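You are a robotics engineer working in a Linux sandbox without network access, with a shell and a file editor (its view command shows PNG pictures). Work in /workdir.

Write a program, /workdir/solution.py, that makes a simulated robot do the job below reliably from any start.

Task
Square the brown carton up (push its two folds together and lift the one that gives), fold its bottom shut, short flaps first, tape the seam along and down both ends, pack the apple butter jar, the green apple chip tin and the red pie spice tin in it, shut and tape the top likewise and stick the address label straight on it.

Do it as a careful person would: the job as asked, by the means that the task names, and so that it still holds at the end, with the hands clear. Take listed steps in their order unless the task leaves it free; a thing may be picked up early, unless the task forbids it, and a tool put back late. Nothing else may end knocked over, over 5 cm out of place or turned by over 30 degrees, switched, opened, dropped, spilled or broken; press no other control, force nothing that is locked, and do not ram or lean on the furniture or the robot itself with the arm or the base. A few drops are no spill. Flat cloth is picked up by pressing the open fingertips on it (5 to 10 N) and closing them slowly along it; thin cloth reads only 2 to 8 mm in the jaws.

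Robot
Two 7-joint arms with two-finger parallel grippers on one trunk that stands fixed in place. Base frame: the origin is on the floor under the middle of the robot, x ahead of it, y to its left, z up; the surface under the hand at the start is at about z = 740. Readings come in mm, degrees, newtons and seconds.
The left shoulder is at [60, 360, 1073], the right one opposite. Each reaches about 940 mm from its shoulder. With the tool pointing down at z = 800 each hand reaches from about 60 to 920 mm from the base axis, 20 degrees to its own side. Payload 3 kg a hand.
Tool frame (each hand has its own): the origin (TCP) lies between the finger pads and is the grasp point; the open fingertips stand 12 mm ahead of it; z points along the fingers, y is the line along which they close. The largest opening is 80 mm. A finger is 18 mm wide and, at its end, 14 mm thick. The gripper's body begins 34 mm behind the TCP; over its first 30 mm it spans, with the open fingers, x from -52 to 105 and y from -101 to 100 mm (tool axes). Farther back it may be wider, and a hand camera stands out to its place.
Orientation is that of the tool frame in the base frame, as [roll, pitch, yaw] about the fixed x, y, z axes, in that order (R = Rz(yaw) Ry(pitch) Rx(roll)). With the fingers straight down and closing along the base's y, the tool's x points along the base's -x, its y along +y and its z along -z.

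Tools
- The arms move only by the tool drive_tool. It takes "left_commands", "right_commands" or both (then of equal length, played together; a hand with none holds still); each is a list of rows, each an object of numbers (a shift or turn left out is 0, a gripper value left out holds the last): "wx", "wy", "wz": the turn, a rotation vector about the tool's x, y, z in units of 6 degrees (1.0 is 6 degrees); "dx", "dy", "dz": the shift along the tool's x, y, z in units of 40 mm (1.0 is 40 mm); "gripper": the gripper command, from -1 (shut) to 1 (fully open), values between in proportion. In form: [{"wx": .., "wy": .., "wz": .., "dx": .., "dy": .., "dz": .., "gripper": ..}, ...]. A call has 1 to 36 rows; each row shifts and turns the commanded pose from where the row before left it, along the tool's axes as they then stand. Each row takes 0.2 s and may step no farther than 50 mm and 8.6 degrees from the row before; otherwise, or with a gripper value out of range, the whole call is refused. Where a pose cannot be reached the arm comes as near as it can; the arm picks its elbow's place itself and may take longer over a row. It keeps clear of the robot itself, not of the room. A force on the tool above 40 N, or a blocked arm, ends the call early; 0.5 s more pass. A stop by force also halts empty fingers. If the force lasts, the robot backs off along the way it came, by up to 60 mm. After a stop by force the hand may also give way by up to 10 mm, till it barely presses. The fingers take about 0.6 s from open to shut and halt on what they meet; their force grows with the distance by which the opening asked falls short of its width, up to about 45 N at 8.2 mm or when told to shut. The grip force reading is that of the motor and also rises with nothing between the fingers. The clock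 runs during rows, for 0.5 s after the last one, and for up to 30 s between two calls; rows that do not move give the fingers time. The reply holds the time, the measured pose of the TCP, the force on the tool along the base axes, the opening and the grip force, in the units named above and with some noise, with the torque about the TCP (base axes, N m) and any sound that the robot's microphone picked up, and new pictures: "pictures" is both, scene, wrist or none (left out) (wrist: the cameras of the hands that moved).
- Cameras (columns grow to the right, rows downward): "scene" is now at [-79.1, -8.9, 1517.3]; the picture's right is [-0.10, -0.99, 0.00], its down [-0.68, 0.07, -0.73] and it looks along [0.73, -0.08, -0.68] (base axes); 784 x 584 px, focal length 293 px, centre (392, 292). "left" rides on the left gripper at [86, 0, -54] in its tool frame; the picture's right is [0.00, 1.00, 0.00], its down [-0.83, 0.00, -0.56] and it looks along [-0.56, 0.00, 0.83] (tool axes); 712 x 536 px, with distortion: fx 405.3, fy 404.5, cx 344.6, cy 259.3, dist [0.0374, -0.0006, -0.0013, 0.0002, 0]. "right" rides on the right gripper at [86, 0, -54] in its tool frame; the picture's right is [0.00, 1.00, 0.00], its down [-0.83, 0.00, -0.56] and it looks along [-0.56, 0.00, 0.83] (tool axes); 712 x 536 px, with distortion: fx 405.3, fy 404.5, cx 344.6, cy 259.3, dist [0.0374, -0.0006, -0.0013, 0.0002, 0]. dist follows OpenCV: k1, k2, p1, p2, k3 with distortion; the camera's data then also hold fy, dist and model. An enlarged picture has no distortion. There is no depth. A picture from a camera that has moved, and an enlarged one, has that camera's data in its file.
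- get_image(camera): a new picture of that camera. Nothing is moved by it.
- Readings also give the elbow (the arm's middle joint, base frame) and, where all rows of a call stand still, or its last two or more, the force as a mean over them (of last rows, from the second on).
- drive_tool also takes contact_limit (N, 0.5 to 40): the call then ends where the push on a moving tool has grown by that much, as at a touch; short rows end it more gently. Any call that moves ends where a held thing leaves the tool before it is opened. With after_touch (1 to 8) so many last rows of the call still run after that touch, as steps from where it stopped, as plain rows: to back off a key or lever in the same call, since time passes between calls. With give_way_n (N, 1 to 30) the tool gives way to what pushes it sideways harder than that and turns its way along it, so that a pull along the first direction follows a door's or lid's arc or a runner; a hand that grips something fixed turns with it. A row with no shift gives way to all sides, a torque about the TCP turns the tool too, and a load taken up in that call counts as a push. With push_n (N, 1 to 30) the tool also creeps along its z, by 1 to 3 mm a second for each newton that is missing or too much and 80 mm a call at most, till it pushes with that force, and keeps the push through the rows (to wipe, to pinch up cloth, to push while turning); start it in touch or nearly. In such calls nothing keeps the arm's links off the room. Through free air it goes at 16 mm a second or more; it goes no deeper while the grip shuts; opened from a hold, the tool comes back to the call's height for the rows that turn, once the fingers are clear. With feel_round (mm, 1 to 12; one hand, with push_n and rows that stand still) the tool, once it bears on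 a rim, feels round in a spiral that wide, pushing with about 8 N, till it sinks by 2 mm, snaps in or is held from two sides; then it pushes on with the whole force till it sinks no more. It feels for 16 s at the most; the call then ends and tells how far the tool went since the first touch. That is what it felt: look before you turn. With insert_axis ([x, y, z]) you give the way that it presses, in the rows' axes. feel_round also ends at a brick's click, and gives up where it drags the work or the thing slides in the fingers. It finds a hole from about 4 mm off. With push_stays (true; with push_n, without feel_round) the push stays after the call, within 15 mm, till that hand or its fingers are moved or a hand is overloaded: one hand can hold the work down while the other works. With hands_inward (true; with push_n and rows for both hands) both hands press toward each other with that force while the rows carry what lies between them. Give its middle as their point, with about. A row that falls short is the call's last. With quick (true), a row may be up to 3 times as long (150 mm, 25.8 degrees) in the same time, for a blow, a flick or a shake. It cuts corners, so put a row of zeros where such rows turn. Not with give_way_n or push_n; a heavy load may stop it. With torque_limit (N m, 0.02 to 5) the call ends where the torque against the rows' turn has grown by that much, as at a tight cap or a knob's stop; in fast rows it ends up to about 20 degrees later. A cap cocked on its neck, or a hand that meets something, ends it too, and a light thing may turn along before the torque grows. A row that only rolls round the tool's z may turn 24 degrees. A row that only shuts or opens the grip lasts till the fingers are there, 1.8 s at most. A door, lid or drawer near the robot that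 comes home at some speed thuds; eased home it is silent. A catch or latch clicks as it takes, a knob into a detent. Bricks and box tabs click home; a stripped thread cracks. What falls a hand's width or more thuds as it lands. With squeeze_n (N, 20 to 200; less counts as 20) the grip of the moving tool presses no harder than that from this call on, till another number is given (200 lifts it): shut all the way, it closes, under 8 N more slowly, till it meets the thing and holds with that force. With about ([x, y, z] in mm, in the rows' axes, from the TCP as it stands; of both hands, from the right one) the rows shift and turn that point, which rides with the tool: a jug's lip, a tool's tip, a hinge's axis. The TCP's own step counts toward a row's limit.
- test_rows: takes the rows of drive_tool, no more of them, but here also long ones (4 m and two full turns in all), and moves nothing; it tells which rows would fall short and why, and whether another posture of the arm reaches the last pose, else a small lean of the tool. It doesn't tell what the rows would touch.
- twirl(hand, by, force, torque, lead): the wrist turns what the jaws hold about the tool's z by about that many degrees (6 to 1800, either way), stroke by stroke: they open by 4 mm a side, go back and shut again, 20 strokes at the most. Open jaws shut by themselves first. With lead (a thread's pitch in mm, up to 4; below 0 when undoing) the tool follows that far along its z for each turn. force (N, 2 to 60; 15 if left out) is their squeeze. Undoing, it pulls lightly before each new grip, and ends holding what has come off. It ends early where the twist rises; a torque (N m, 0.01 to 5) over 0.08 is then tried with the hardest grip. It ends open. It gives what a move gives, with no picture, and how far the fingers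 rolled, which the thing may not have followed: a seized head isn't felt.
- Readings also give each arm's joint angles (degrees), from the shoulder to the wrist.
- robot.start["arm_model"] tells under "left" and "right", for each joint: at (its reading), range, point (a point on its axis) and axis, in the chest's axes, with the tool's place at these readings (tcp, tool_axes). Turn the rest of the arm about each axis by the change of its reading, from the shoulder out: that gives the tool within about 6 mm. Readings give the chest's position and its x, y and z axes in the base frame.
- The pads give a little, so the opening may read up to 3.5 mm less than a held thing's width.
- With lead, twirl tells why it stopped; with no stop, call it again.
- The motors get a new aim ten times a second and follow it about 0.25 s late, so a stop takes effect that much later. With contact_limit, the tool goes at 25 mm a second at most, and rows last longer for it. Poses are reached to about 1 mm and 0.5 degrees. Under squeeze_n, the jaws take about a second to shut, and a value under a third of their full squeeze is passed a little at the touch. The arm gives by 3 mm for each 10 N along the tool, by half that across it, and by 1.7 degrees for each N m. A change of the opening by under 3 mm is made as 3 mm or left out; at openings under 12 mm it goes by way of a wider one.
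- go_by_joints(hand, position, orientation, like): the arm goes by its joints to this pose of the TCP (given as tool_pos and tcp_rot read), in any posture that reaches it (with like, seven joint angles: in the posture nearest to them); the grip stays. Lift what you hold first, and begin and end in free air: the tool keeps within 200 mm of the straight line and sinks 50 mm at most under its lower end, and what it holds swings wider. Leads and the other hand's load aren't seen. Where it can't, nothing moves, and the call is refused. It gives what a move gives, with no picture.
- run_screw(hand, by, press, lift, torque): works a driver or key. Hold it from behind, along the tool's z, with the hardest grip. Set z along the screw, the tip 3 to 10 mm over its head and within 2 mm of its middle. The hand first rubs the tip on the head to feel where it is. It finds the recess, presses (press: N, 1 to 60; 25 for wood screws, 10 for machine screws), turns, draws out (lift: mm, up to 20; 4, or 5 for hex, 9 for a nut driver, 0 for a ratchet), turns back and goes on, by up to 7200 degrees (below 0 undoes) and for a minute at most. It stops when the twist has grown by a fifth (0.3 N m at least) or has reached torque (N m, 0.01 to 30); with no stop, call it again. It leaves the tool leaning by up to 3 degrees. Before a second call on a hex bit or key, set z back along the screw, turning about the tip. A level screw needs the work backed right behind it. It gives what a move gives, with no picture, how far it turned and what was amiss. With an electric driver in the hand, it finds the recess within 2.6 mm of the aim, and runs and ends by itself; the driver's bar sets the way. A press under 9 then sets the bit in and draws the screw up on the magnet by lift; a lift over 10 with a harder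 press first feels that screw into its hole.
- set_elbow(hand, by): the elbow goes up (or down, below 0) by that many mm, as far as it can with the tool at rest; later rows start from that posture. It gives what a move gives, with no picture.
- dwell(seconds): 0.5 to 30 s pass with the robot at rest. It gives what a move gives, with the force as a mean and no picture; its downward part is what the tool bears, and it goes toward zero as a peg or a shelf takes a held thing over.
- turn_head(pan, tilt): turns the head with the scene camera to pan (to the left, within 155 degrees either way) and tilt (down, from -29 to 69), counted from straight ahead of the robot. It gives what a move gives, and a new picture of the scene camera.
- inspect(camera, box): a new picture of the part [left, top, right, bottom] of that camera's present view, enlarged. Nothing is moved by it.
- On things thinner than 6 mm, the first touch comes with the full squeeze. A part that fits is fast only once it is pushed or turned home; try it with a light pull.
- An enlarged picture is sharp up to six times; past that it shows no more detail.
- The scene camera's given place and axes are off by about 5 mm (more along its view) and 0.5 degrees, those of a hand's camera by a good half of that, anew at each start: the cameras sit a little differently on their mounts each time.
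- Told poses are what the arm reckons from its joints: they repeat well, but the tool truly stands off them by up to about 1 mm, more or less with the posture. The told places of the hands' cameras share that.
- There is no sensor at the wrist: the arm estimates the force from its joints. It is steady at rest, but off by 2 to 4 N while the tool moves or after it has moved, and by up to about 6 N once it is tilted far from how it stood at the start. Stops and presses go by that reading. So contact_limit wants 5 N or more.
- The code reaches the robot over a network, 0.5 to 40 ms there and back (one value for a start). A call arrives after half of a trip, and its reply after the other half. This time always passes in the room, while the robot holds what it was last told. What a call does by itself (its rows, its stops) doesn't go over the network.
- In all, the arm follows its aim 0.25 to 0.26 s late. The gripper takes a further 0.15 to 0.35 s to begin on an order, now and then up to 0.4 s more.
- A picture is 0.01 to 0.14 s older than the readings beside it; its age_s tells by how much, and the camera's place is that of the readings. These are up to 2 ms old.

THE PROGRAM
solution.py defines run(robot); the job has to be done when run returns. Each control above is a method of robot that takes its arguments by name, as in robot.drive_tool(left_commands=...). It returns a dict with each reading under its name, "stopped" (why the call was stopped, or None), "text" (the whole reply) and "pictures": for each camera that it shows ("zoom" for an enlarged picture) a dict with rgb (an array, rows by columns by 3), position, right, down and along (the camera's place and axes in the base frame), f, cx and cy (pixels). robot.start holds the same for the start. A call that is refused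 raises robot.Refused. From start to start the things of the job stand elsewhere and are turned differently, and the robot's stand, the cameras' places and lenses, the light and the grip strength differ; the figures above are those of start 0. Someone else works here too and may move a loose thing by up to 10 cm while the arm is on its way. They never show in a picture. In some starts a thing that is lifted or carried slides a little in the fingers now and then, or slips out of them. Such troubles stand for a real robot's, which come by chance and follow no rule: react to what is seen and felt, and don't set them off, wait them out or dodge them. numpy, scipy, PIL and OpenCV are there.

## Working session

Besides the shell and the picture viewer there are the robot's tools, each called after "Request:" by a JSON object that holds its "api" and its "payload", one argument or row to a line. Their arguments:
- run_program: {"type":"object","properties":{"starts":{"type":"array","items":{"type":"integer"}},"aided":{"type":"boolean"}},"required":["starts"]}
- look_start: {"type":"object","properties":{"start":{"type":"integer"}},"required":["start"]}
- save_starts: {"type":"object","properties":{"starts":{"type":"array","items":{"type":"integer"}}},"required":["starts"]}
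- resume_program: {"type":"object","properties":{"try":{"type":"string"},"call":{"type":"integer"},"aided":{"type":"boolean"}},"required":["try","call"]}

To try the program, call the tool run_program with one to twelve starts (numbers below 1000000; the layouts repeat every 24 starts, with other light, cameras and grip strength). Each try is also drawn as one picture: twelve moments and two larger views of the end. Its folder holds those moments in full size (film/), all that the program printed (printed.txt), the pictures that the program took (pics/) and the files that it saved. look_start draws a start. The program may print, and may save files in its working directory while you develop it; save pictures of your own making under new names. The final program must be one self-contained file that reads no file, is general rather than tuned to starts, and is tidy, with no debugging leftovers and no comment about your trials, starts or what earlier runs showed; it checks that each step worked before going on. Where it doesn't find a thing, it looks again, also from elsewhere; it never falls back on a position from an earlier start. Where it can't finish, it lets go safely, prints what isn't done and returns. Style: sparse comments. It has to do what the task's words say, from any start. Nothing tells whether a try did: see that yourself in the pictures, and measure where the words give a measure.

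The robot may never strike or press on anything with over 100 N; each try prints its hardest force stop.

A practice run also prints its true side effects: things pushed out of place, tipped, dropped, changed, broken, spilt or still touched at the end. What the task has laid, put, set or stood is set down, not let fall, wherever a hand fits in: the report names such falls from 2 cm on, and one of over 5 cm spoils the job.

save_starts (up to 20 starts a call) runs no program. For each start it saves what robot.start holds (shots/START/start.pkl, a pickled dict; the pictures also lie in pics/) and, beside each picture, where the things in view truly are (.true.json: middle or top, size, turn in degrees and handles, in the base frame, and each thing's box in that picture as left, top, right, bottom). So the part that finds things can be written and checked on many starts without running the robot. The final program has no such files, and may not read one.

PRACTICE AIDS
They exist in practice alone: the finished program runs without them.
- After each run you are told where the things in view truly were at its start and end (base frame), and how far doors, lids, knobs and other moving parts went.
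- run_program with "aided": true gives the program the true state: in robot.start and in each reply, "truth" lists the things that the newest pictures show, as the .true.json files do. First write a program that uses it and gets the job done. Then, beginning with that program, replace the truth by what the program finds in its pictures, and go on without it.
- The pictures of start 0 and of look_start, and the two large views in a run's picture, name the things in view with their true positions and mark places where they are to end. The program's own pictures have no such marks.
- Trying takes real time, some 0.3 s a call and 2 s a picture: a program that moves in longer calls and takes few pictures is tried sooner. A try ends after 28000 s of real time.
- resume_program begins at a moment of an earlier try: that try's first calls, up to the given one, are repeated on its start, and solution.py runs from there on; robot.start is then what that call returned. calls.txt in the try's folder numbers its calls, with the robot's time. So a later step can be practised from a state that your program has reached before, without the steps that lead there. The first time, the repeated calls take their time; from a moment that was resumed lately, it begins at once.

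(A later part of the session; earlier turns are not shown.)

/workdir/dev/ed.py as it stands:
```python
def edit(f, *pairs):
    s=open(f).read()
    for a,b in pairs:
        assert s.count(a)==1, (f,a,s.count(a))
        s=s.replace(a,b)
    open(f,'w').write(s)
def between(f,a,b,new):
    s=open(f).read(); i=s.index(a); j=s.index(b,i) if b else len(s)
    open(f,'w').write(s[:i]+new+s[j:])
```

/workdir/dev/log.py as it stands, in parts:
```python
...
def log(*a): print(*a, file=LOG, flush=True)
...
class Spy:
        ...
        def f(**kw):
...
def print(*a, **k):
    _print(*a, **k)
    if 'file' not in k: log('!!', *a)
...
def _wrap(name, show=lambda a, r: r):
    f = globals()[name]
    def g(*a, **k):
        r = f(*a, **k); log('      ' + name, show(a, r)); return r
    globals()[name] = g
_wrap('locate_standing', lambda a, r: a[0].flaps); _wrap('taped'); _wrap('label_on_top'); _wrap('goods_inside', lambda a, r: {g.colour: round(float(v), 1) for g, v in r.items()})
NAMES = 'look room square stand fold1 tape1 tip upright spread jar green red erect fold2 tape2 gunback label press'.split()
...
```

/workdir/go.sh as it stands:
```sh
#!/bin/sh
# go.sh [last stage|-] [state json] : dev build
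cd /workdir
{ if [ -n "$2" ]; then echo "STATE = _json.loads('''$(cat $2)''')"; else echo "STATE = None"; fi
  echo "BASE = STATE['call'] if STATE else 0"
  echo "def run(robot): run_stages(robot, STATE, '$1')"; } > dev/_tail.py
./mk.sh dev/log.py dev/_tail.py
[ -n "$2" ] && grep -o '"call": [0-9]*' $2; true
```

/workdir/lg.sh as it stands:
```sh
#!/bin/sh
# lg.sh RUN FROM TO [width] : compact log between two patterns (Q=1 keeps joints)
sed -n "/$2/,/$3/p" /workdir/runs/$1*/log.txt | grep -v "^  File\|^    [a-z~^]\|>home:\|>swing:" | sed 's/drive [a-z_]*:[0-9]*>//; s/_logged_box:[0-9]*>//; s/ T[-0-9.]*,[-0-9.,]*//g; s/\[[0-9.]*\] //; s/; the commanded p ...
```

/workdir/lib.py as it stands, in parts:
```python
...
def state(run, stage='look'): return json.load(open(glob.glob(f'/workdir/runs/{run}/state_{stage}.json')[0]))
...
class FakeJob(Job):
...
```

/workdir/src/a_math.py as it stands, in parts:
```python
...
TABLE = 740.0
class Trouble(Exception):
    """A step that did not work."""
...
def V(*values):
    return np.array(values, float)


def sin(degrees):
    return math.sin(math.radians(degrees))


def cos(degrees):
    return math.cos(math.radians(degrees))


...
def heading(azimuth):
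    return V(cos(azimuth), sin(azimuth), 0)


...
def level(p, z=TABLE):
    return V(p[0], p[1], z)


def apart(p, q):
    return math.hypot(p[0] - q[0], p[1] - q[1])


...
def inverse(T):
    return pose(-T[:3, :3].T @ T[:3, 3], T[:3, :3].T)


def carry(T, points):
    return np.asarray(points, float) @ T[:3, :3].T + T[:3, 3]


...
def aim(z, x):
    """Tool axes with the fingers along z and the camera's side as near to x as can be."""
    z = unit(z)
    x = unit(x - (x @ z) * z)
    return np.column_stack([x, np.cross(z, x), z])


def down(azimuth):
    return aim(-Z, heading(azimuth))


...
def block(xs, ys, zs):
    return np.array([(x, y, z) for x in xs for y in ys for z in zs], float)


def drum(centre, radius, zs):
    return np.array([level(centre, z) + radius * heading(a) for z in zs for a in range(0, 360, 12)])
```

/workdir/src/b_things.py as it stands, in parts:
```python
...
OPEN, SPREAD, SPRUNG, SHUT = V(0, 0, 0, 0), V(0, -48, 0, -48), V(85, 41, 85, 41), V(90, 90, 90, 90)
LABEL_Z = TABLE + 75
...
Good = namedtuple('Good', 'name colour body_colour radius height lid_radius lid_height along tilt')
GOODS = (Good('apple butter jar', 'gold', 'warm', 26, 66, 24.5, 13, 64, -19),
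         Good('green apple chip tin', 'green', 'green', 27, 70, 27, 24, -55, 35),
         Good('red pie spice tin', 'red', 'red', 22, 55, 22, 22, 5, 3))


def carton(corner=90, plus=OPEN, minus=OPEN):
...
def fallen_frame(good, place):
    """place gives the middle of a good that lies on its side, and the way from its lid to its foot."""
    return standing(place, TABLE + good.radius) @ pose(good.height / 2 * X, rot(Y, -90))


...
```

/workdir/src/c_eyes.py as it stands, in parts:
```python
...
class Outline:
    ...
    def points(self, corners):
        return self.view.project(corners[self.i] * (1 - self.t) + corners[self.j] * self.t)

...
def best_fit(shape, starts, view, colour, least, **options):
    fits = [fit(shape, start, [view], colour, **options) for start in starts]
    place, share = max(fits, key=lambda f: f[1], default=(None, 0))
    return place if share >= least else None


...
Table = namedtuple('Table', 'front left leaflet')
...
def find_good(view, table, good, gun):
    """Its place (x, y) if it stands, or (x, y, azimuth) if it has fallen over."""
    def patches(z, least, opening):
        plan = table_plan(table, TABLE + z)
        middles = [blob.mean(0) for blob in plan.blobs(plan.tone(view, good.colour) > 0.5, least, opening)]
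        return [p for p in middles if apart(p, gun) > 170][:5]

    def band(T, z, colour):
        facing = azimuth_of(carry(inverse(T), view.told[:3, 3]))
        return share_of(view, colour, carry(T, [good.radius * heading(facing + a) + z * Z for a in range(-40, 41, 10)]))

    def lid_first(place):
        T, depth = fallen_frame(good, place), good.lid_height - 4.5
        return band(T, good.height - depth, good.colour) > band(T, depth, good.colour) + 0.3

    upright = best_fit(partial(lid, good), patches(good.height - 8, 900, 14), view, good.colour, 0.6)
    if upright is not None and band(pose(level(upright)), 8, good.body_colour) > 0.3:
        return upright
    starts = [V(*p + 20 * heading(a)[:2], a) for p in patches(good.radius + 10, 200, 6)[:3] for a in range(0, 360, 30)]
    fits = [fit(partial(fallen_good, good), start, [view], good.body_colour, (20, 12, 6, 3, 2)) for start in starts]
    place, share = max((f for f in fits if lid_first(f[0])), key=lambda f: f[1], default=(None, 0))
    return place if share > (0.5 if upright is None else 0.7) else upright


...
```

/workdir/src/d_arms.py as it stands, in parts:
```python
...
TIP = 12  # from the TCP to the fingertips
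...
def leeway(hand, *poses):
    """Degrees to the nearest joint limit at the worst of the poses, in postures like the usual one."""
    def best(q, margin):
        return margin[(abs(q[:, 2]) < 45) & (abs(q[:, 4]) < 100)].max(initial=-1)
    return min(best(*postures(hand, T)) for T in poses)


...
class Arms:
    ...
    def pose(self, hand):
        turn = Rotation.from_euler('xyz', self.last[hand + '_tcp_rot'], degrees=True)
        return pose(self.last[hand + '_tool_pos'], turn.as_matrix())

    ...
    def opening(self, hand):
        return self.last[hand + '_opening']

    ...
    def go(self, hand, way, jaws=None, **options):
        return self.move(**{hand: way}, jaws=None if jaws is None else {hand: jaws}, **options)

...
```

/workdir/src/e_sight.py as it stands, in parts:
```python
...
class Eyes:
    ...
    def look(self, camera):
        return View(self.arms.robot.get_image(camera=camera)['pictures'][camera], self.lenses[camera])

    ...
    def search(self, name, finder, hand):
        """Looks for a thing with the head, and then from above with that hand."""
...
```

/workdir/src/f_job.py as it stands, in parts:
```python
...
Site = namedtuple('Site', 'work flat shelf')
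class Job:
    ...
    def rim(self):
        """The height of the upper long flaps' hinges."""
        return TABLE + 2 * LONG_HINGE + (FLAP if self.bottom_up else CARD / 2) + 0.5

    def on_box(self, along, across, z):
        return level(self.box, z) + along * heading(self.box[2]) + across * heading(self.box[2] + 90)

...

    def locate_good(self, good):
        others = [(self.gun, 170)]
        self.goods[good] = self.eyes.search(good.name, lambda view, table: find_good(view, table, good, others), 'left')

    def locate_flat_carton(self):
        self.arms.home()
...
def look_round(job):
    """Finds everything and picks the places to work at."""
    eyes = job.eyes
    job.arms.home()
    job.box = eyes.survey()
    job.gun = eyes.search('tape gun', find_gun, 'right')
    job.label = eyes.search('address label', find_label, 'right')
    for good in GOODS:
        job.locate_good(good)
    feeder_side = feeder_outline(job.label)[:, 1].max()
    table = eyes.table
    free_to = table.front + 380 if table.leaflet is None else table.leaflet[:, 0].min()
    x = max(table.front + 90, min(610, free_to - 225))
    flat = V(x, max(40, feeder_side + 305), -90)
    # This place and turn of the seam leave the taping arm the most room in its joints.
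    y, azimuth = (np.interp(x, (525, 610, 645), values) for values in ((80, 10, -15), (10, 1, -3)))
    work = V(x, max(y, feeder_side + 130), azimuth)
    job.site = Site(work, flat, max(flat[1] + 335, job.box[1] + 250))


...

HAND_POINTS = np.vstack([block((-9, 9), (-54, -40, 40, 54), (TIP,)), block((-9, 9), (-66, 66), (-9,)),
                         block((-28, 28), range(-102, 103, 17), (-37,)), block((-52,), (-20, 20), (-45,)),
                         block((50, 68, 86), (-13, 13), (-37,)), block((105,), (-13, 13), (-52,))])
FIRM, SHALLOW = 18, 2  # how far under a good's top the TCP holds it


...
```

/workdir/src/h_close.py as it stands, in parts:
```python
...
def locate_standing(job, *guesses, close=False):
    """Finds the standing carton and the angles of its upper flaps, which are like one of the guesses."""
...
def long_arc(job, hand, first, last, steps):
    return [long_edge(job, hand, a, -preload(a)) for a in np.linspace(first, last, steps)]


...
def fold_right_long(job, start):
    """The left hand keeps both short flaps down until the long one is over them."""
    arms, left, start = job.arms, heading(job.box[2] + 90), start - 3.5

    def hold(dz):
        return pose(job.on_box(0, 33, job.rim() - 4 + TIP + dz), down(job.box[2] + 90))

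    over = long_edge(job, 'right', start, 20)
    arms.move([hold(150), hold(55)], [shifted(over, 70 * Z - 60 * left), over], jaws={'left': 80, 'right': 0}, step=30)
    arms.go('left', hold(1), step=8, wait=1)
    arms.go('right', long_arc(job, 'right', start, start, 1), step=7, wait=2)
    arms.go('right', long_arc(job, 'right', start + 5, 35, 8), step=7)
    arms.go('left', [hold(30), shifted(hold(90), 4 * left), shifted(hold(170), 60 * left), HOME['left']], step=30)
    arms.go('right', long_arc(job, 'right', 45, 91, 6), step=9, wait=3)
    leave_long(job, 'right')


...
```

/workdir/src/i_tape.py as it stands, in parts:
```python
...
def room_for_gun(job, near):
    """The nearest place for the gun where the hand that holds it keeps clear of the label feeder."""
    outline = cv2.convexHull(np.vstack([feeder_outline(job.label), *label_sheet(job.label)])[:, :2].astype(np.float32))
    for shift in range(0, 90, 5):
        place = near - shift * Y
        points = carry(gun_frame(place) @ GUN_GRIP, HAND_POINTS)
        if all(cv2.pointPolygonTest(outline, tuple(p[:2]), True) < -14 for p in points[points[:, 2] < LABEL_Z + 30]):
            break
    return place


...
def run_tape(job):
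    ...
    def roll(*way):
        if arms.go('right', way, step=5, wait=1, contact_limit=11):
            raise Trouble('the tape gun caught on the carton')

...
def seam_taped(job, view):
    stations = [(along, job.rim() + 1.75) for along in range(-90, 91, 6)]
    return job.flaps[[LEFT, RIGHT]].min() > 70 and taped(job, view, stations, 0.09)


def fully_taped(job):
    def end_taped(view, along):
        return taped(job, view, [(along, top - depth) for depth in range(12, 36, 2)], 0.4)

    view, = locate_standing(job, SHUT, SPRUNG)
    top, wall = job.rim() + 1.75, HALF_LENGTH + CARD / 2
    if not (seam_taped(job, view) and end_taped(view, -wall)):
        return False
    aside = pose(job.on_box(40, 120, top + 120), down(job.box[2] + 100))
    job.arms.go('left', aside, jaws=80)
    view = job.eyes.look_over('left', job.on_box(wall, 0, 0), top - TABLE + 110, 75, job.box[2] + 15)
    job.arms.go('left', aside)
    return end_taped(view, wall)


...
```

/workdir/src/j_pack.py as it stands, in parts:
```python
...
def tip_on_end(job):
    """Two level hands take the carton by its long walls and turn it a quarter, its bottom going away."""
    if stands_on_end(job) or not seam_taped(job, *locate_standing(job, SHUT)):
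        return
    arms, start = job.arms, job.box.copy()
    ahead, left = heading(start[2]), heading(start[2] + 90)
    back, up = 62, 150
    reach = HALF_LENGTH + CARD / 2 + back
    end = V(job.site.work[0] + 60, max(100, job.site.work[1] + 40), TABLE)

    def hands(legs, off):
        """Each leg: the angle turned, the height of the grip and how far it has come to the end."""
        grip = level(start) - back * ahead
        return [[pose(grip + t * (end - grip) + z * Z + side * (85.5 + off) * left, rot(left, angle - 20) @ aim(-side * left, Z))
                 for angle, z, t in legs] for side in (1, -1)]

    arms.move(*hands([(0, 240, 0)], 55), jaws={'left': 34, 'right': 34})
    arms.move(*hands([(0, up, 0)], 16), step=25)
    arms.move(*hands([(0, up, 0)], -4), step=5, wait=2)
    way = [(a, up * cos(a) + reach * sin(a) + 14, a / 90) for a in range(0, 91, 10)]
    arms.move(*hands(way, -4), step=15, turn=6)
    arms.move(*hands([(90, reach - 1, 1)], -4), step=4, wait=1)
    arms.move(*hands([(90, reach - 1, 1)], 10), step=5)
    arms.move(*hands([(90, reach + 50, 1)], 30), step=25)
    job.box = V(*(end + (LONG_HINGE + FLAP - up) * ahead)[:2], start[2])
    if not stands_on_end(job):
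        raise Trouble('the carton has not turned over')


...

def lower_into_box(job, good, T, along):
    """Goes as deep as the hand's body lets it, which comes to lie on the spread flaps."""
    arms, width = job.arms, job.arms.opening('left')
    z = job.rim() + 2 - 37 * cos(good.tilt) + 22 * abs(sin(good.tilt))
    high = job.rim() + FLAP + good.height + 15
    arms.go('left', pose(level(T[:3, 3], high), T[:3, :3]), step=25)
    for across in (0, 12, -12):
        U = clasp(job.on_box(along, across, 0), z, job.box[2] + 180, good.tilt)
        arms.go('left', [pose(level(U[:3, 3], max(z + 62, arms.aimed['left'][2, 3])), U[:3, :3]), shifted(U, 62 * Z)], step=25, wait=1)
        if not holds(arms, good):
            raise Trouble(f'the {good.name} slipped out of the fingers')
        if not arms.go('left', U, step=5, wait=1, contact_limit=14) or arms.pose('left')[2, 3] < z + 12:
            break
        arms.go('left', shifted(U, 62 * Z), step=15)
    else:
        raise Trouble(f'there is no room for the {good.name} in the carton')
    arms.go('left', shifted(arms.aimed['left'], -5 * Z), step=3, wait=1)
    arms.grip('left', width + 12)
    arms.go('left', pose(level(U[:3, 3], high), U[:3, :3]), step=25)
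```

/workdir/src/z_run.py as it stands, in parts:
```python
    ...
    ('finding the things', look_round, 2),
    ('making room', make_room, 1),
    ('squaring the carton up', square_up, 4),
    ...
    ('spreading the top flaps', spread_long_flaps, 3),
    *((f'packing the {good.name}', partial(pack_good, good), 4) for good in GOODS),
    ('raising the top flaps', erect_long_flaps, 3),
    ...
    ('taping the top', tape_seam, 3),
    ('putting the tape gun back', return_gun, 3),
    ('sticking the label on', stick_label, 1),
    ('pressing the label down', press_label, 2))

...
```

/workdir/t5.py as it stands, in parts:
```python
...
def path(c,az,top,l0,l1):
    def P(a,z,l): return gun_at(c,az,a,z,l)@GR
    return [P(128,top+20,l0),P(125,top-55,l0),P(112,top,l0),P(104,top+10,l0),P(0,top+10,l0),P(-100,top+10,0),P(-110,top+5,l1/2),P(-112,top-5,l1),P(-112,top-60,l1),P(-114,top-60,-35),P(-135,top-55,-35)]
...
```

View /workdir/v/a.png

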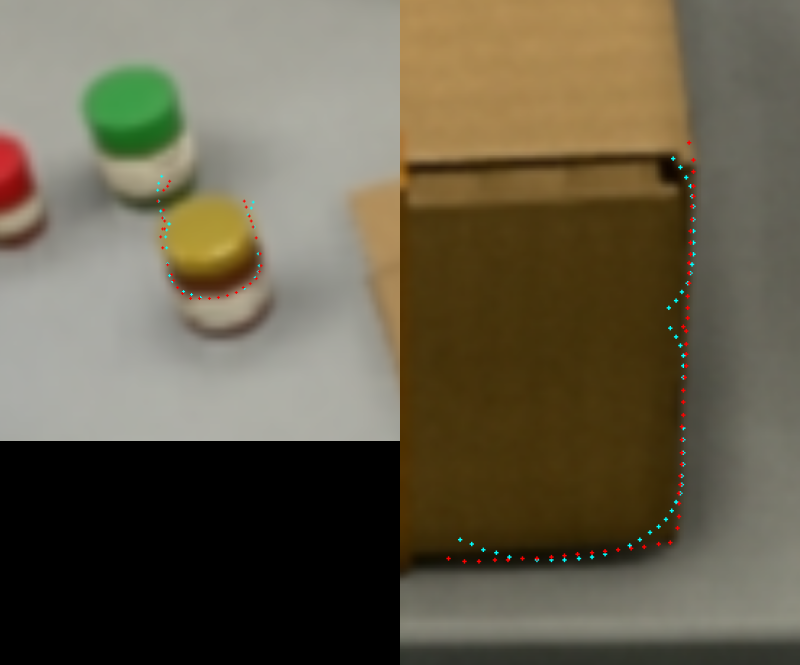

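```bash
cd /workdir && cat > /tmp/e.py <<'E'
import sys; sys.path.insert(0,'dev')
from ed import *
edit('src/c_eyes.py',
("""    def lid_first(place):
        T, depth = fallen_frame(good, place), good.lid_height - 4.5
        return band(T, good.height - depth, good.colour) > band(T, depth, good.colour) + 0.3
""","""    def banded(place):
        T, depth = fallen_frame(good, place), good.lid_height - 4.5
        lid_first = band(T, good.height - depth, good.colour) > band(T, depth, good.colour) + 0.3
        return lid_first and band(T, 8, good.body_colour) > band(T, 24, good.body_colour) + 0.2
"""),("if lid_first(f[0])","if banded(f[0])"))
edit('src/f_job.py',
("""    def locate_good(self, good):
        others = [(self.gun, 170)]
        self.goods[good] = self.eyes.search(good.name, lambda view, table: find_good(view, table, good, others), 'left')

""","""    def obstacles(self):
        return self.goods if self.bottom_up else {**self.goods, OPEN_CARTON: self.box}

"""),
("""    for good in GOODS:
        job.locate_good(good)
    feeder_side""","""    for good in GOODS:
        job.goods[good] = look_for(job, good)[:2]
    feeder_side"""))
between('src/f_job.py',"FIRM, SHALLOW =",None,'''FIRM, SHALLOW = 16, 2  # how far from a good's top the TCP holds it
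RAISING = ((180, -30), (0, 50))  # turns and tilts from which the hand can bring a fallen good upright

# The camera lies toward the azimuth; a positive tilt raises it.
Clasp = namedtuple('Clasp', 'x y z azimuth tilt')


def clasp_pose(clasp, up=0):
    x, y, z, azimuth, tilt = clasp
    return pose((x, y, z + up), aim(sin(tilt) * heading(azimuth) - cos(tilt) * Z, heading(azimuth)))


def upright_clasps(good, place, tilts, depth):
    return [Clasp(*place, TABLE + good.height - depth, azimuth, tilt) for tilt in tilts for azimuth in range(75, 256, 15)]


def fallen_clasps(good, place, turns_and_tilts):
    grip = level(place) - (good.height / 2 - FIRM) * heading(place[2])
    return [Clasp(*grip[:2], TABLE + good.radius + 2, (place[2] + turn + 40) % 360 - 40, tilt) for turn, tilt in turns_and_tilts]


def room(good, things, points):
    """How far the points keep from the things other than that good."""
    return min([apart(p, place) - other.radius for other, place in things.items() if other != good
                for p in points[points[:, 2] < TABLE + other.height + 8]], default=50)


def best_clasp(good, things, clasps):
    """The one in which the left hand keeps clearest of the other things and of its joints' limits, or None."""
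    rated = []
    for clasp in clasps:
        clear = room(good, things, carry(clasp_pose(clasp), HAND_POINTS))
        margin = leeway('left', clasp_pose(clasp), clasp_pose(clasp, 110)) if clear > 7 else -1
        if margin > 5:
            rated.append((min(clear, 25) + min(margin, 25) - 0.3 * abs(clasp.tilt) - 0.04 * abs(clasp.azimuth - 180), clasp))
    return max(rated)[1] if rated else None


def packing_clasp(good, things):
    return best_clasp(good, things, upright_clasps(good, things[good], [good.tilt], SHALLOW))


def holds(arms, good):
    return abs(arms.opening('left') + 1.5 - 2 * good.lid_radius) < 6


def look_for(job, good):
    return job.eyes.search(good.name, lambda view, table: find_good(view, table, good, job.gun), 'left')


def approach(job, good, clasp):
    """Brings the open hand over a standing good and aims the clasp anew by its camera."""
    arms, top = job.arms, TABLE + good.height - clasp.z
    arms.go('left', [clasp_pose(clasp, 130), clasp_pose(clasp, top + 50)], jaws=80)
    arms.go('left', clasp_pose(clasp, top + 26), step=15, wait=2)
    place = best_fit(partial(lid, good), [clasp[:2]], job.eyes.look('left'), good.colour, 0.4, reaches=(10, 5, 3))
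    if place is None or apart(place, clasp) > 10:
        raise Trouble(f'the {good.name} is not where it was')
    return Clasp(*place, *clasp[2:])


def take_good(job, good, clasp):
    arms = job.arms
    if arms.go('left', clasp_pose(clasp), step=10, wait=1, contact_limit=9):
        raise Trouble(f'the fingers struck the {good.name}')
    arms.grip('left', 0)
    if not holds(arms, good):
        raise Trouble(f'the fingers missed the {good.name}')


def move_good(job, good, start, end):
    """Carries it no higher than the things on the way demand, and sets it down."""
    def way(up):
        return [clasp_pose(clasp, up) for clasp in np.linspace(start, end, 10)]

    arms, held = job.arms, drum((0, 0), good.radius + 10, (TABLE + 10,))
    swept = np.vstack([[*carry(T, HAND_POINTS), *held + level(T[:3, 3], 0)] for T in way(26)[1:-1]])
    up = 26 if room(good, job.obstacles(), swept) > 7 else 92
    take_good(job, good, start)
    arms.go('left', way(up) + [clasp_pose(end, 20)], step=20, turn=6)
    if not holds(arms, good):
        raise Trouble(f'the {good.name} slipped out of the fingers')
    arms.go('left', clasp_pose(end, -1), step=5, wait=1, contact_limit=7)
    arms.grip('left', 80)
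    arms.go('left', clasp_pose(end, 110), step=25)
    job.goods[good] = V(end.x, end.y)


def shelved(job, good):
    return job.goods[good][1] > job.site.shelf - 8 and packing_clasp(good, job.goods) is not None


def shelf_places(job, good):
    """Free places beside the working area from which this good, and those already there, can be packed."""
    table, shelf = job.eyes.table, job.site.shelf
    near = max(table.front + 50, 480)
    spots = block(np.arange(near, 810, 20), np.arange(shelf, table.left - 45, 20), (0,))[:, :2]
    for spacing, spot in itertools.product((95, 75), sorted(spots, key=lambda p: p[0] + 0.7 * p[1])):
        goods = {**job.goods, good: spot}
        if all(apart(spot, place) > spacing for other, place in goods.items() if other != good):
            if all(packing_clasp(other, goods) for other in goods if other == good or shelved(job, other)):
                yield spot


def plan_raising(job, good, place):
    """Clasps that stand a fallen good on the shelf or, failing that, lay it where this can be done next."""
    pick = partial(best_clasp, good, job.obstacles())
    for hold in (*RAISING, *itertools.product((180, 0), (0, -20, 25))):
        start = pick(fallen_clasps(good, place, [hold]))
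        for spot in shelf_places(job, good) if start else ():
            if hold in RAISING:
                end = pick(upright_clasps(good, spot, [start.tilt - math.copysign(90, start.tilt)], FIRM))
            else:
                places = [p for p in block(spot[:1], spot[1:], range(-90, 91, 30)) if pick(fallen_clasps(good, p, RAISING))]
                end = pick([clasp for p in places for clasp in fallen_clasps(good, p, [hold])])
            if end:
                return start, end
    raise Trouble(f'the {good.name} lies where the hand cannot get at it')


def locate_good(job, good):
    """Finds a good and, if it has fallen over, stands it up."""
    for _ in range(5):
        place = look_for(job, good)
        if len(place) == 2:
            job.goods[good] = place
            return
        start, end = plan_raising(job, good, place)
        job.arms.go('left', [clasp_pose(start, 220), clasp_pose(start, 130), clasp_pose(start, 70)], jaws=80, step=30)
        move_good(job, good, start, end)
    raise Trouble(f'the {good.name} does not stay upright')


def plan_aside(job, goods):
    """The first of these goods that can be put aside, with the clasps for taking it and for setting it down."""
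    for good in goods:
        pick = partial(best_clasp, good, job.obstacles())
        start = pick(upright_clasps(good, job.goods[good], (0, -15, -25, -35, -42), FIRM))
        for spot in shelf_places(job, good) if start else ():
            end = pick(upright_clasps(good, spot, [start.tilt], FIRM))
            if end:
                return good, start, end
    raise Trouble('the goods stand so that the hand cannot put them aside')


def put_aside(job, goods):
    good, start, end = plan_aside(job, goods)
    move_good(job, good, approach(job, good, start), end)


def make_room(job):
    for _ in range(6):
        for good in GOODS:
            locate_good(job, good)
        in_the_way = [good for good in GOODS if not shelved(job, good)]
        if not in_the_way:
            return
        put_aside(job, sorted(in_the_way, key=lambda good: -good.tilt))
    raise Trouble('the goods are still in the way')
''')
edit('src/b_things.py',("""         Good('red pie spice tin', 'red', 'red', 22, 55, 22, 22, 5, 3))
""","""         Good('red pie spice tin', 'red', 'red', 22, 55, 22, 22, 5, 3))
OPEN_CARTON = namedtuple('Obstacle', 'radius height')(140, 175)
"""))
edit('src/z_run.py',("('making room', make_room, 1)","('making room', make_room, 6)"),
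("""    ('putting the tape gun back', return_gun, 3),
    ('sticking the label on', stick_label, 1),
    ('pressing the label down', press_label, 2))""","""    ('putting the tape gun back', return_gun, 3),
    ('sticking the label on', stick_label, 1),
    ('pressing the label down', press_label, 2))"""),
("partial(pack_good, good), 4)","partial(pack_good, good), 5)"))
edit('src/j_pack.py',
("""        job.locate_good(good)
        grasp = best_clasp(good, job.goods, [good.tilt], SHALLOW)
        if grasp is None:
            raise Trouble(f'the hand cannot get at the {good.name}')
        T = take_good(job, good, grasp[1])
        job.lifted = good
        lower_into_box(job, good, T, np.mean(list(inside.values())) if len(inside) == 2 else good.along)
""","""        for other in list(job.goods):
            locate_good(job, other)
        if packing_clasp(good, job.obstacles()) is None:
            put_aside(job, list(job.goods))
            raise Trouble(f'there was no room for the hand at the {good.name}')
        take_good(job, good, approach(job, good, packing_clasp(good, job.obstacles())))
        job.lifted = good
        lower_into_box(job, good, np.mean(list(inside.values())) if len(inside) == 2 else good.along)
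"""),
("def lower_into_box(job, good, T, along):","def lower_into_box(job, good, along):"),
("    arms, width = job.arms, job.arms.opening('left')\n","    arms, T, width = job.arms, job.arms.aimed['left'], job.arms.opening('left')\n"),
("U = clasp(job.on_box(along, across, 0), z, job.box[2] + 180, good.tilt)","U = clasp_pose((*job.on_box(along, across, z), job.box[2] + 180, good.tilt))"),
("not seam_taped(job, *locate_standing(job, SHUT))","not seam_taped(job, locate_standing(job, SHUT, close=True)[0])"))
edit('src/i_tape.py',("    view, = locate_standing(job, SHUT, SPRUNG)\n","    view, _ = locate_standing(job, SHUT, SPRUNG, close=True)\n"))
edit('src/h_close.py',("job.on_box(0, 33, job.rim() - 4 + TIP + dz)","job.on_box(0, 38, job.rim() - 4 + TIP + dz)"),
("start + 5, 35, 8)","start + 5, 40, 9)"),("long_arc(job, 'right', 45, 91, 6)","long_arc(job, 'right', 48, 91, 6)"))
E
python3 /tmp/e.py && grep -n "clasp(" src/*.py | grep -v best_clasp | head; sed -n '/== fold2 done/,/== tape2/p' runs/061_start6/log.txt | grep '|r\|!!\|taped\||l.*side' | sed 's/drive [a-z_]*:[0-9]*>//; s/ T[-0-9.]*,[-0-9.,]*//g; s/; the commanded.*//; s/ q[-0-9,]*//' | cut -c1-170 | head -5;  sed -n '/== fold1 done/,/== tape1/p' runs/061_start6/log.txt | grep '|r\|!!\|taped\||l.*side' | sed 's/drive [a-z_]*:[0-9]*>//; s/ T[-0-9.]*,[-0-9.,]*//g; s/; the commanded.*//; s/ q[-0-9,]*//' | cut -c1-170 | grep -B12 -A3 '!!'
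```

```text
src/f_job.py:127:def packing_clasp(good, things):
src/f_job.py:178:    return job.goods[good][1] > job.site.shelf - 8 and packing_clasp(good, job.goods) is not None
src/f_job.py:189:            if all(packing_clasp(other, goods) for other in goods if other == good or shelved(job, other)):
src/j_pack.py:126:        if packing_clasp(good, job.obstacles()) is None:
src/j_pack.py:129:        take_good(job, good, approach(job, good, packing_clasp(good, job.obstacles())))
401 [875.4] locate_gun:1243 |r p654.8,-436.7,882.4 F0.0,-0.3,-1.1 o49.8 g0 
403 [876.6] grip_gun:1256 |r p681.2,-442.1,815.0 F-0.4,-0.7,-1.6 o45.8 g0 
404 [879.4] grip_gun:1257 |r p681.2,-442.4,762.1 F-0.3,0.9,-2.0 o45.8 g0 
405 [880.7] grip_gun:1259 |r p681.1,-442.6,762.2 F-1.2,-0.2,-0.4 o22.0 g38 
406 [883.2] take_gun:1295 |r p680.6,-442.8,882.5 F0.6,1.3,-6.5 o22.0 g38 
169 [367.3] roll:1398 |r p747.1,17.8,1115.8 F-1.3,2.4,-9.3 o22.0 g38 heard: rip, rip
170 [368.8] run_tape:1408 |r p756.7,17.9,1109.5 F-0.9,1.7,-5.3 o22.0 g38 
171 [370.4] bear:1388 |r p756.9,18.3,1099.8 F-0.9,1.3,-1.5 o22.0 g38 heard: rip
172 [371.6] bear:1388 |r p756.5,17.4,1099.7 F-0.6,1.7,2.8 o22.0 g38 
173 [374.3] roll:1398 |r p712.3,18.1,1087.6 F1.5,0.2,2.0 o22.0 g38 heard: rip, rip
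177 [387.6] roll:1398 |r p607.8,18.3,1096.5 F-2.1,1.5,-2.9 o22.0 g38 STOP stopped in row 24 (right hand): the force on the tool changed by as much as was asked
178 [388.8] leave_seam:1436 |r p607.8,18.7,1131.6 F-0.6,2.4,-7.1 o22.0 g38 
180 [394.3] leave_seam:1440 |r p586.1,19.5,1172.1 F0.1,0.5,-5.4 o22.0 g38 
182 [401.6] put_gun_down:1310 |r p683.8,-443.8,883.1 F1.5,-0.9,-5.9 o22.0 g38 heard: snap
183 [407.3] put_gun_down:1311 |r p683.1,-442.9,764.4 F1.5,0.4,-3.3 o22.0 g38 
184 [408.4] put_gun_down:1312 |r p683.4,-442.9,764.9 F0.6,0.7,-1.5 o46.1 g0 
185 [409.9] put_gun_down:1313 |r p682.1,-442.7,874.8 F-0.9,0.4,-2.9 o46.1 g0 
!! Trying again: the tape gun caught on the carton
186 [411.6] let_go:673 |r p667.8,-440.7,932.4 F1.5,2.3,-1.0 o46.1 g0 
189 [417.5] home:657 |r p451.4,-450.9,1050.0 F0.7,-3.0,-0.5 o46.1 g0 
195 [426.7] locate_gun:1243 |r p656.6,-435.9,882.6 F0.7,-0.5,0.0 o50.0 g0 
```

```bash
cd /workdir && for s in 1 5 6 7 11 12 13; do sed -n '/== green done/,/== red done/p' runs/061_start$s/log.txt | grep 'lower_into_box' | tail -5 | head -4 | sed 's/.*|l p[-0-9.]*,[-0-9.]*,//; s/ q[-0-9,]*//; s/STOP stopped in row \([0-9]*\).*/S\1/' | tr '\n' '|'; echo; done; echo; for s in 1 5 6 7 11; do sed -n '/== jar done/,/== green done/p' runs/061_start$s/log.txt | grep 'lower_into_box' | tail -5 | head -4 | sed 's/.*|l p[-0-9.]*,[-0-9.]*,//; s/ q[-0-9,]*//; s/STOP stopped in row \([0-9]*\).*/S\1/' | tr '\n' '|'; echo; done;  echo; for s in 1 5 6 7 11; do sed -n '/== spread done/,/== jar done/p' runs/061_start$s/log.txt | grep 'lower_into_box' | tail -5 | head -4 | sed 's/.*|l p[-0-9.]*,[-0-9.]*,//; s/ q[-0-9,]*//; s/STOP stopped in row \([0-9]*\).*/S\1/' | tr '\n' '|'; echo; done
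```

```text
871.6 F-0.4,2.0,-1.3 o42.7 g23 |821.0 F-0.9,1.1,2.6 o42.7 g23 S14|819.9 F-2.8,1.0,9.7 o42.7 g24 |822.3 F-1.2,0.6,1.8 o54.5 g0 |
872.5 F-0.8,-1.9,3.3 o42.9 g28 |817.1 F-3.1,-2.0,14.5 o42.8 g28 |814.6 F-1.9,-0.4,19.6 o42.8 g27 |820.0 F-1.0,0.0,5.3 o54.7 g0 |
874.5 F-0.6,-0.2,-0.7 o42.7 g37 |818.3 F-0.1,-0.8,10.2 o42.7 g37 |815.9 F-1.9,0.0,15.6 o42.7 g36 |820.9 F0.6,0.8,2.2 o54.7 g0 |
871.0 F0.6,0.2,-1.6 o42.8 g20 |820.0 F-1.5,0.3,2.8 o42.8 g20 S14|819.2 F-2.6,0.8,9.1 o42.8 g20 |822.8 F-0.1,1.0,0.5 o54.7 g0 |
870.8 F0.5,0.1,-1.2 o42.7 g29 |821.1 F0.8,0.4,3.8 o42.7 g29 S14|819.2 F-1.4,2.0,10.2 o42.7 g29 |821.4 F0.7,0.1,2.7 o54.7 g0 |
872.4 F-1.5,0.0,-1.5 o42.9 g43 |817.3 F-1.5,-0.5,11.3 o42.9 g43 |814.8 F-4.3,0.2,16.4 o42.9 g43 |820.8 F-1.6,0.2,1.8 o54.9 g0 |
870.2 F-1.0,1.6,0.9 o42.7 g24 |819.7 F-2.4,2.4,4.7 o42.7 g23 S14|818.6 F-2.3,2.0,10.7 o42.7 g24 |821.5 F-1.2,2.3,1.6 o54.9 g0 |

891.5 F0.1,-0.2,-2.6 o52.9 g24 |834.1 F-1.1,1.2,7.1 o52.9 g24 |830.7 F-0.7,2.3,11.3 o52.9 g24 |834.6 F-1.2,1.9,1.0 o65.1 g0 |
888.6 F-1.2,-0.8,1.7 o53.0 g28 |832.1 F0.5,-0.9,12.3 o53.0 g28 |828.7 F0.2,-1.3,14.5 o53.0 g27 |833.4 F-1.2,-0.2,5.9 o65.0 g0 |
891.1 F-0.3,-1.9,-2.2 o52.5 g38 |834.5 F0.5,-0.7,7.4 o52.5 g38 |830.4 F-1.9,-0.5,10.9 o52.5 g38 |833.8 F-1.4,0.2,1.9 o64.5 g0 |
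892.3 F0.5,1.0,-2.1 o53.1 g20 |835.0 F-0.5,0.5,5.9 o53.1 g20 |831.1 F-0.1,1.4,10.6 o53.1 g20 |834.8 F-0.1,1.1,0.7 o65.1 g0 |
888.2 F0.3,1.0,-0.5 o52.9 g28 |832.4 F-1.0,1.2,10.0 o52.9 g29 |829.2 F-2.1,2.5,14.5 o52.9 g29 |834.1 F-1.5,2.9,3.5 o65.0 g0 |

881.0 F-1.4,0.0,-1.7 o50.8 g24 |825.8 F-1.0,2.0,10.5 o50.8 g24 |823.0 F-2.5,2.0,13.9 o50.8 g25 |827.9 F-1.6,-0.2,3.2 o62.9 g0 |
878.5 F-0.8,-0.7,2.1 o51.7 g28 |823.4 F-1.5,0.3,14.0 o51.7 g28 |820.7 F-0.8,-0.8,19.0 o51.7 g28 |825.8 F-1.5,-2.2,3.5 o63.6 g0 |
879.4 F0.4,-1.0,0.0 o51.0 g37 |824.4 F-0.8,-1.7,11.2 o51.0 g36 |821.4 F-1.9,-1.7,14.2 o51.0 g37 |825.9 F0.0,-0.7,4.1 o64.0 g0 |
878.1 F1.3,0.1,-1.4 o51.1 g20 |824.1 F-0.3,1.4,10.1 o51.1 g20 |820.9 F-0.8,1.8,13.2 o51.1 g20 |826.7 F0.9,0.9,0.8 o63.0 g0 |
878.4 F-1.3,0.0,-2.8 o51.5 g29 |823.5 F-0.7,1.1,10.4 o51.5 g29 |820.5 F-0.5,1.0,13.7 o51.5 g29 |825.9 F-0.5,1.7,1.8 o63.4 g0 |
```

```bash
cd /workdir && cat > /tmp/e.py <<'E'
import sys; sys.path.insert(0,'dev')
from ed import *
edit('src/i_tape.py',("step=5, wait=1, contact_limit=11)","step=5, wait=1, contact_limit=15)"))
edit('dev/log.py',("_wrap('locate_standing'","_wrap('look_for'); _wrap('plan_raising', lambda a, r: np.array(r)); _wrap('plan_aside', lambda a, r: np.array(r[1:])); _wrap('locate_standing'"))
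E
python3 /tmp/e.py; ./go.sh red runs/061_start4/state_spread.json; sed -n 253,258p runs/061_start4/calls.txt | cut -c1-120
```

```text
"call": 245
253 568.1 s drive_tool
254 569.8 s drive_tool
255 571.9 s drive_tool
256 572.0 s inspect
257 575.6 s drive_tool
258 575.6 s get_image
```

Request:
{"api": "resume_program", "payload": {
  "try": "061_start4",
  "call": 255,
  "aided": true
}}

```text
start 4: the program ran to its end; ended at 677 s after 43 calls; force stops 0; side effects: parcel butter was dropped, not set down; apple butter jar was let fall 9 cm into its place; picture: runs/062_start4/film.png
truly, at the start (base frame, mm): brown carton middle [699.0, -10.0, 742.0], turned -98.0 degrees; apple butter jar middle [664.0, 163.0, 773.0], turned 157.0 degrees; brown carton inside top [655.0, -3.0, 813.0], turned -98.0 degrees; green apple chip tin middle [726.0, 317.0, 775.0], turned 114.0 degrees; red pie spice tin middle [747.0, 179.0, 767.0], turned -142.0 degrees; address label middle [646.0, -312.0, 815.0], turned -94.0 degrees; brown carton back bottom flap middle [594.0, -136.0, 751.0], turned to 0.0 degrees (shut 90.0, open 0.0); brown carton back wall middle [680.0, -148.0, 751.0], turned to 178.0 degrees (shut 90.0, open 0.0); brown carton front bottom flap middle [614.0, 2.0, 742.0], turned to 0.0 degrees (shut 90.0, open 0.0); label feeder middle [672.0, -314.0, 777.0], turned -94.0 degrees; brown carton left bottom flap middle [622.0, 32.0, 748.0], turned to 0.0 degrees (shut 90.0, open 0.0); brown carton back top flap middle [765.0, -160.0, 751.0], turned to 0.0 degrees (shut 90.0, open 0.0); brown carton left wall middle [703.0, 20.0, 748.0], turned to 2.0 degrees (shut 90.0, open 0.0); brown carton front top flap middle [785.0, -21.0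, 742.0], turned to 0.0 degrees (shut 90.0, open 0.0); brown carton left top flap middle [785.0, 9.0, 748.0], turned to 0.0 degrees (shut 90.0, open 0.0)
truly, at the end (base frame, mm): brown carton middle [641.0, -86.0, 792.0], turned 177.0 degrees; apple butter jar middle [726.0, 391.0, 766.0], turned -120.0 degrees; brown carton inside top [645.0, -14.0, 748.0], turned 177.0 degrees; green apple chip tin middle [598.0, 395.0, 775.0], turned 114.0 degrees; red pie spice tin middle [607.0, 486.0, 767.0], turned 157.0 degrees; address label middle [646.0, -312.0, 815.0], turned -94.0 degrees; brown carton back top flap middle [650.0, 85.0, 866.0], turned to -49.4 degrees (shut 90.0, open 0.0); brown carton back wall middle [648.0, 58.0, 792.0], turned to 90.2 degrees (shut 90.0, open 0.0); label feeder middle [672.0, -314.0, 777.0], turned -94.0 degrees; brown carton back bottom flap middle [647.0, 22.0, 742.0], turned to 90.2 degrees (shut 90.0, open 0.0); brown carton left bottom flap middle [711.0, -18.0, 746.0], turned to 89.9 degrees (shut 90.0, open 0.0); brown carton left wall middle [746.0, -20.0, 792.0], turned to 89.8 degrees (shut 90.0, open 0.0); brown carton front top flap middle [639.0, -113.0, 867.0], turned to -48.5 degrees (shut 90.0, open 0.0); brown carton left top flap middle [747.0, -20.0, 875.0], turned to -0.3 degrees (shut 90.0, open 0.0); brown carton right wall middle [543.0, -9.0, 792.0], turned to 89.8 degrees (shut 90.0, open 0.0); brown carton right top flap middle [543.0, -9.0, 875.0], turned to 0.0 degrees (shut 90.0, open 0.0)
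truly, parts that move: brown carton back bottom flap turns from 90 (shut) to 0 (open) degrees: 0 at the start, -13.6 to 90.3 on the way, 90.2 at the end; brown carton back wall turns from 90 (shut) to 0 (open) degrees: 178 at the start, 45 to 178 on the way, 90.2 at the end; brown carton front bottom flap turns from 90 (shut) to 0 (open) degrees: 0 at the start, 0 to 90.3 on the way, 90.2 at the end; brown carton left bottom flap turns from 90 (shut) to 0 (open) degrees: 0 at the start, 0 to 111.3 on the way, 89.9 at the end; brown carton back top flap turns from 90 (shut) to 0 (open) degrees: 0 at the start, -97.6 to 3.7 on the way, -49.4 at the end; brown carton left wall turns from 90 (shut) to 0 (open) degrees: 2 at the start, 2 to 135 on the way, 89.8 at the end; brown carton front top flap turns from 90 (shut) to 0 (open) degrees: 0 at the start, -96.8 to 2.3 on the way, -48.5 at the end; brown carton left top flap turns from 90 (shut) to 0 (open) degrees: 0 at the start, -7.7 to 0 on the way, -0.3 at the end
Trying again: the fingers struck the apple butter jar
Trying again: the fingers struck the apple butter jar
Trying again: the fingers struck the apple butter jar
Trying again: the fingers struck the apple butter jar
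FAILED jar at call 288: Trouble('the fingers struck the apple butter jar')
```

```bash
cd /workdir && Q=1 ./lg.sh 062 '^246' 'FAILED' 190 | head -24; ls runs/062_start4/film
```

```text
246 get_i run_stages:1931>restore:1911 front T=-48.5 [641.0, -86.0, 792.0] 177.0 90
247 inspe locate_box:833 front T=-48.5 [641.0, -86.0, 792.0] 177.0 90
      box standing [645.1 -14.3  -3. ] [  1.1 -49.3   0.  -47.9  90.3]
      locate_standing [  2. -50.   0. -48.]
248 inspe search:776>zoom_across:738 front T=-48.5 [641.0, -86.0, 792.0] 177.0 90
      look_for [759.7 440.1 223.1]
      plan_raising [[772.1 451.7 768.   43.1   0. ]
 [711.3 398.4 768.  150.    0. ]]
249 locate_good:1001 |l p771.9,451.8,837.4 F-0.9,-1.0,1.2 o80.0 g0 q-6,46,-1,84,1,50,-145 
250 take_good:936 |l p771.5,451.8,767.2 F-0.5,-0.1,0.9 o80.0 g0 q-7,54,-1,82,1,44,-145 
251 take_good:938 |l p771.5,451.7,767.1 F-0.2,-0.1,0.9 o51.4 g31 q-7,54,-1,82,1,44,-145 
252 move_good:952 |l p711.0,398.6,788.3 F-0.4,0.2,-2.0 o51.4 g30 q16,44,-20,102,23,39,-48 
253 move_good:955 |l p711.2,398.2,766.8 F-0.2,0.4,0.0 o51.4 g31 q15,46,-19,101,24,37,-48 
254 move_good:956 |l p711.2,398.2,766.9 F-0.2,0.2,0.9 o80.0 g0 q15,46,-19,101,24,37,-48 
255 move_good:957 |l p710.8,398.6,878.1 F0.5,0.9,-0.7 o80.0 g0 q19,34,-25,103,19,47,-45 
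258 inspe search:776>zoom_across:738 front T=-48.5 [641.0, -86.0, 792.0] 177.0 90
      look_for [724.  389.2 329.6]
      plan_raising [[709.4 397.8 768.  -30.4  50. ]
 [706.  389.9 790.   90.  -40. ]]
259 locate_good:1001 |l p709.4,397.6,837.6 F-1.8,3.3,3.0 o80.0 g0 q-8,33,4,114,110,27,42 
260 take_good:936 |l p709.4,397.1,783.2 F-0.2,1.4,3.6 o80.0 g0 q-8,40,3,110,115,28,35 STOP stopped in row 7 (left hand): the force on the tool changed by as much as was asked
!! Trying again: the fingers struck the apple butter jar
261 let_go:703 |l p669.1,420.7,822.2 F-0.1,2.1,1.2 o80.0 g0 q-11,30,2,120,113,31,36 
264 inspe locate_box:833 front T=-48.5 [641.0, -86.0, 792.0] 177.0 90
00_0s.png
01_24s.png
02_49s.png
03_88s.png
04_111s.png
05_143s.png
06_208s.png
07_263s.png
08_331s.png
09_464s.png
10_572s.png
11_677s.png
```

```bash
cd /workdir && cat > t11.py <<'E'
from lib import *
T=clasp_pose((709.4,397.1,783.2,-30.4,50))
for name,p,r,h in (('green',(598,395),27,70),('red',(607,486),22,55)):
    q=carry(inverse(T),drum(p,r,(TABLE+h,)))
    print(name); print(q[np.argsort(-q[:,0])[:4]]); 
jar=carry(fallen_frame(GOODS[0],V(724,389.2,329.6)),drum((0,0),24.5,(66,)))
q=carry(inverse(T),jar); print(q[np.argsort(q[:,2])[:2]])
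print(carry(T,HAND_POINTS)[:,2].min())
E
python3 t11.py; python3 - <<'E'
from PIL import Image
im=Image.open('/workdir/runs/062_start4/film.png'); print(im.size)
E
```

```text
green
[[-23.3  60.8 -69.4]
 [-23.3  55.2 -69.5]
 [-24.   66.3 -70.3]
 [-24.1  49.7 -70.4]]
red
[[-62.6 -22.7 -92.9]
 [-62.6 -27.3 -93. ]
 [-63.2 -18.2 -93.6]
 [-63.2 -31.8 -93.7]]
[[ -5.   -0.6 -17.3]
 [ -5.4  -5.7 -16.9]]
768.5921486956908
(1280, 1000)
```

```bash
cd /workdir && cat > /tmp/e.py <<'E'
import sys; sys.path.insert(0,'dev')
from ed import *
between('src/f_job.py',"HAND_POINTS = ","FIRM, SHALLOW",'''HAND_POINTS = np.vstack([block((-9, 9), (-54, -40, 40, 54), (TIP,)), block((-9, 9), (-66, 66), (-9,)),
                         block((-28, 28), range(-102, 103, 17), (-37, -68, -100)), block((-52,), (-20, 20), (-45, -83)),
                         block((50, 68, 86), (-13, 13), (-37,)), block((105,), (-13, 13), (-52,)),
                         drum((0, 0), 48, (-110, -140))[::3]])
''')
edit('src/f_job.py',("""    return min([apart(p, place) - other.radius for other, place in things.items() if other != good
                for p in points[points[:, 2] < TABLE + other.height + 8]], default=50)""",
"""    return min([np.hypot(*(points[points[:, 2] < TABLE + other.height + 8, :2] - place[:2]).T).min(initial=999) - other.radius
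                for other, place in things.items() if other != good], default=50)"""))
edit('src/i_tape.py',("points[:, 2] < LABEL_Z + 30]","points[:, 2] < LABEL_Z + 8]"))
E
python3 /tmp/e.py; cat > t11.py <<'E'
from lib import *
import random
rng=np.random.default_rng(0)
for s in (1,4,5,6,7,11,12,13):
    st=state(f'061_start{s}','spread'); job=FakeJob(st['box'],False)
    class E: table=Table(st['table'][0],st['table'][1],None)
    job.eyes=E; job.site=Site(V(*st['site'][0]),V(*st['site'][1]),st['site'][2])
    out=[]; t=time.time()
    for k in range(18):
        job.goods={g:V(*st['goods'][g.name]) for g in GOODS[k%3:]}
        good=GOODS[k%3]
        while True:
            p=job.goods[good]+rng.uniform(30,110)*heading(rng.uniform(0,360))[:2]
            if p[0]>E.table.front+20 and p[1]<E.table.left-20 and all(apart(p,q)>62 for g,q in job.goods.items() if g!=good): break
        try:
            a,b=plan_raising(job,good,V(*p,rng.uniform(0,360)))
            way=[clasp_pose(c,26) for c in np.linspace(a,b,10)]
            out.append(('U' if a.tilt!=b.tilt else 'r')+('%.0f'%leeway('left',*way)))
        except Trouble: out.append('-')
    print(s,'front %.0f left %.0f shelf %.0f'%(E.table.front,E.table.left,job.site.shelf),' '.join(out),'%.1f s'%((time.time()-t)/18))
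E
python3 t11.py
```

```text
1 front 556 left 496 shelf 375 U-1 U39 U30 U-1 U52 U21 r27 U51 U30 - U19 U30 U27 U4 U25 - U46 U30 0.0 s
4 front 556 left 544 shelf 390 r30 U26 U24 r40 r45 U30 U16 U40 U22 U24 r56 U30 U31 - U30 U14 U15 U30 0.1 s
5 front 508 left 648 shelf 459 U18 - U38 r61 U51 U44 U10 r39 U44 U25 r39 U41 U38 U53 U44 U38 U38 U44 0.1 s
6 front 456 left 592 shelf 449 - r31 U36 U44 U-1 U50 U21 r31 U35 U35 r31 U27 U35 U31 U39 r61 U-1 U13 0.1 s
7 front 508 left 696 shelf 538 r36 U33 U41 r49 U51 U41 U39 U44 U41 U39 U43 U40 U36 U47 U41 - U49 U41 0.1 s
11 front 456 left 596 shelf 433 U43 U32 U18 - r30 U46 U39 - U53 - - U45 U39 U32 U38 r42 r30 U50 0.0 s
12 front 456 left 496 shelf 375 r45 U14 U50 r12 U17 U45 U25 r29 U15 r21 U7 U9 U30 r29 U43 U30 r29 U42 0.1 s
13 front 508 left 548 shelf 409 r21 U37 U45 r47 U36 U45 U-1 U-1 U45 U14 U35 U34 r-1 r34 U45 U30 r38 U-1 0.1 s
```

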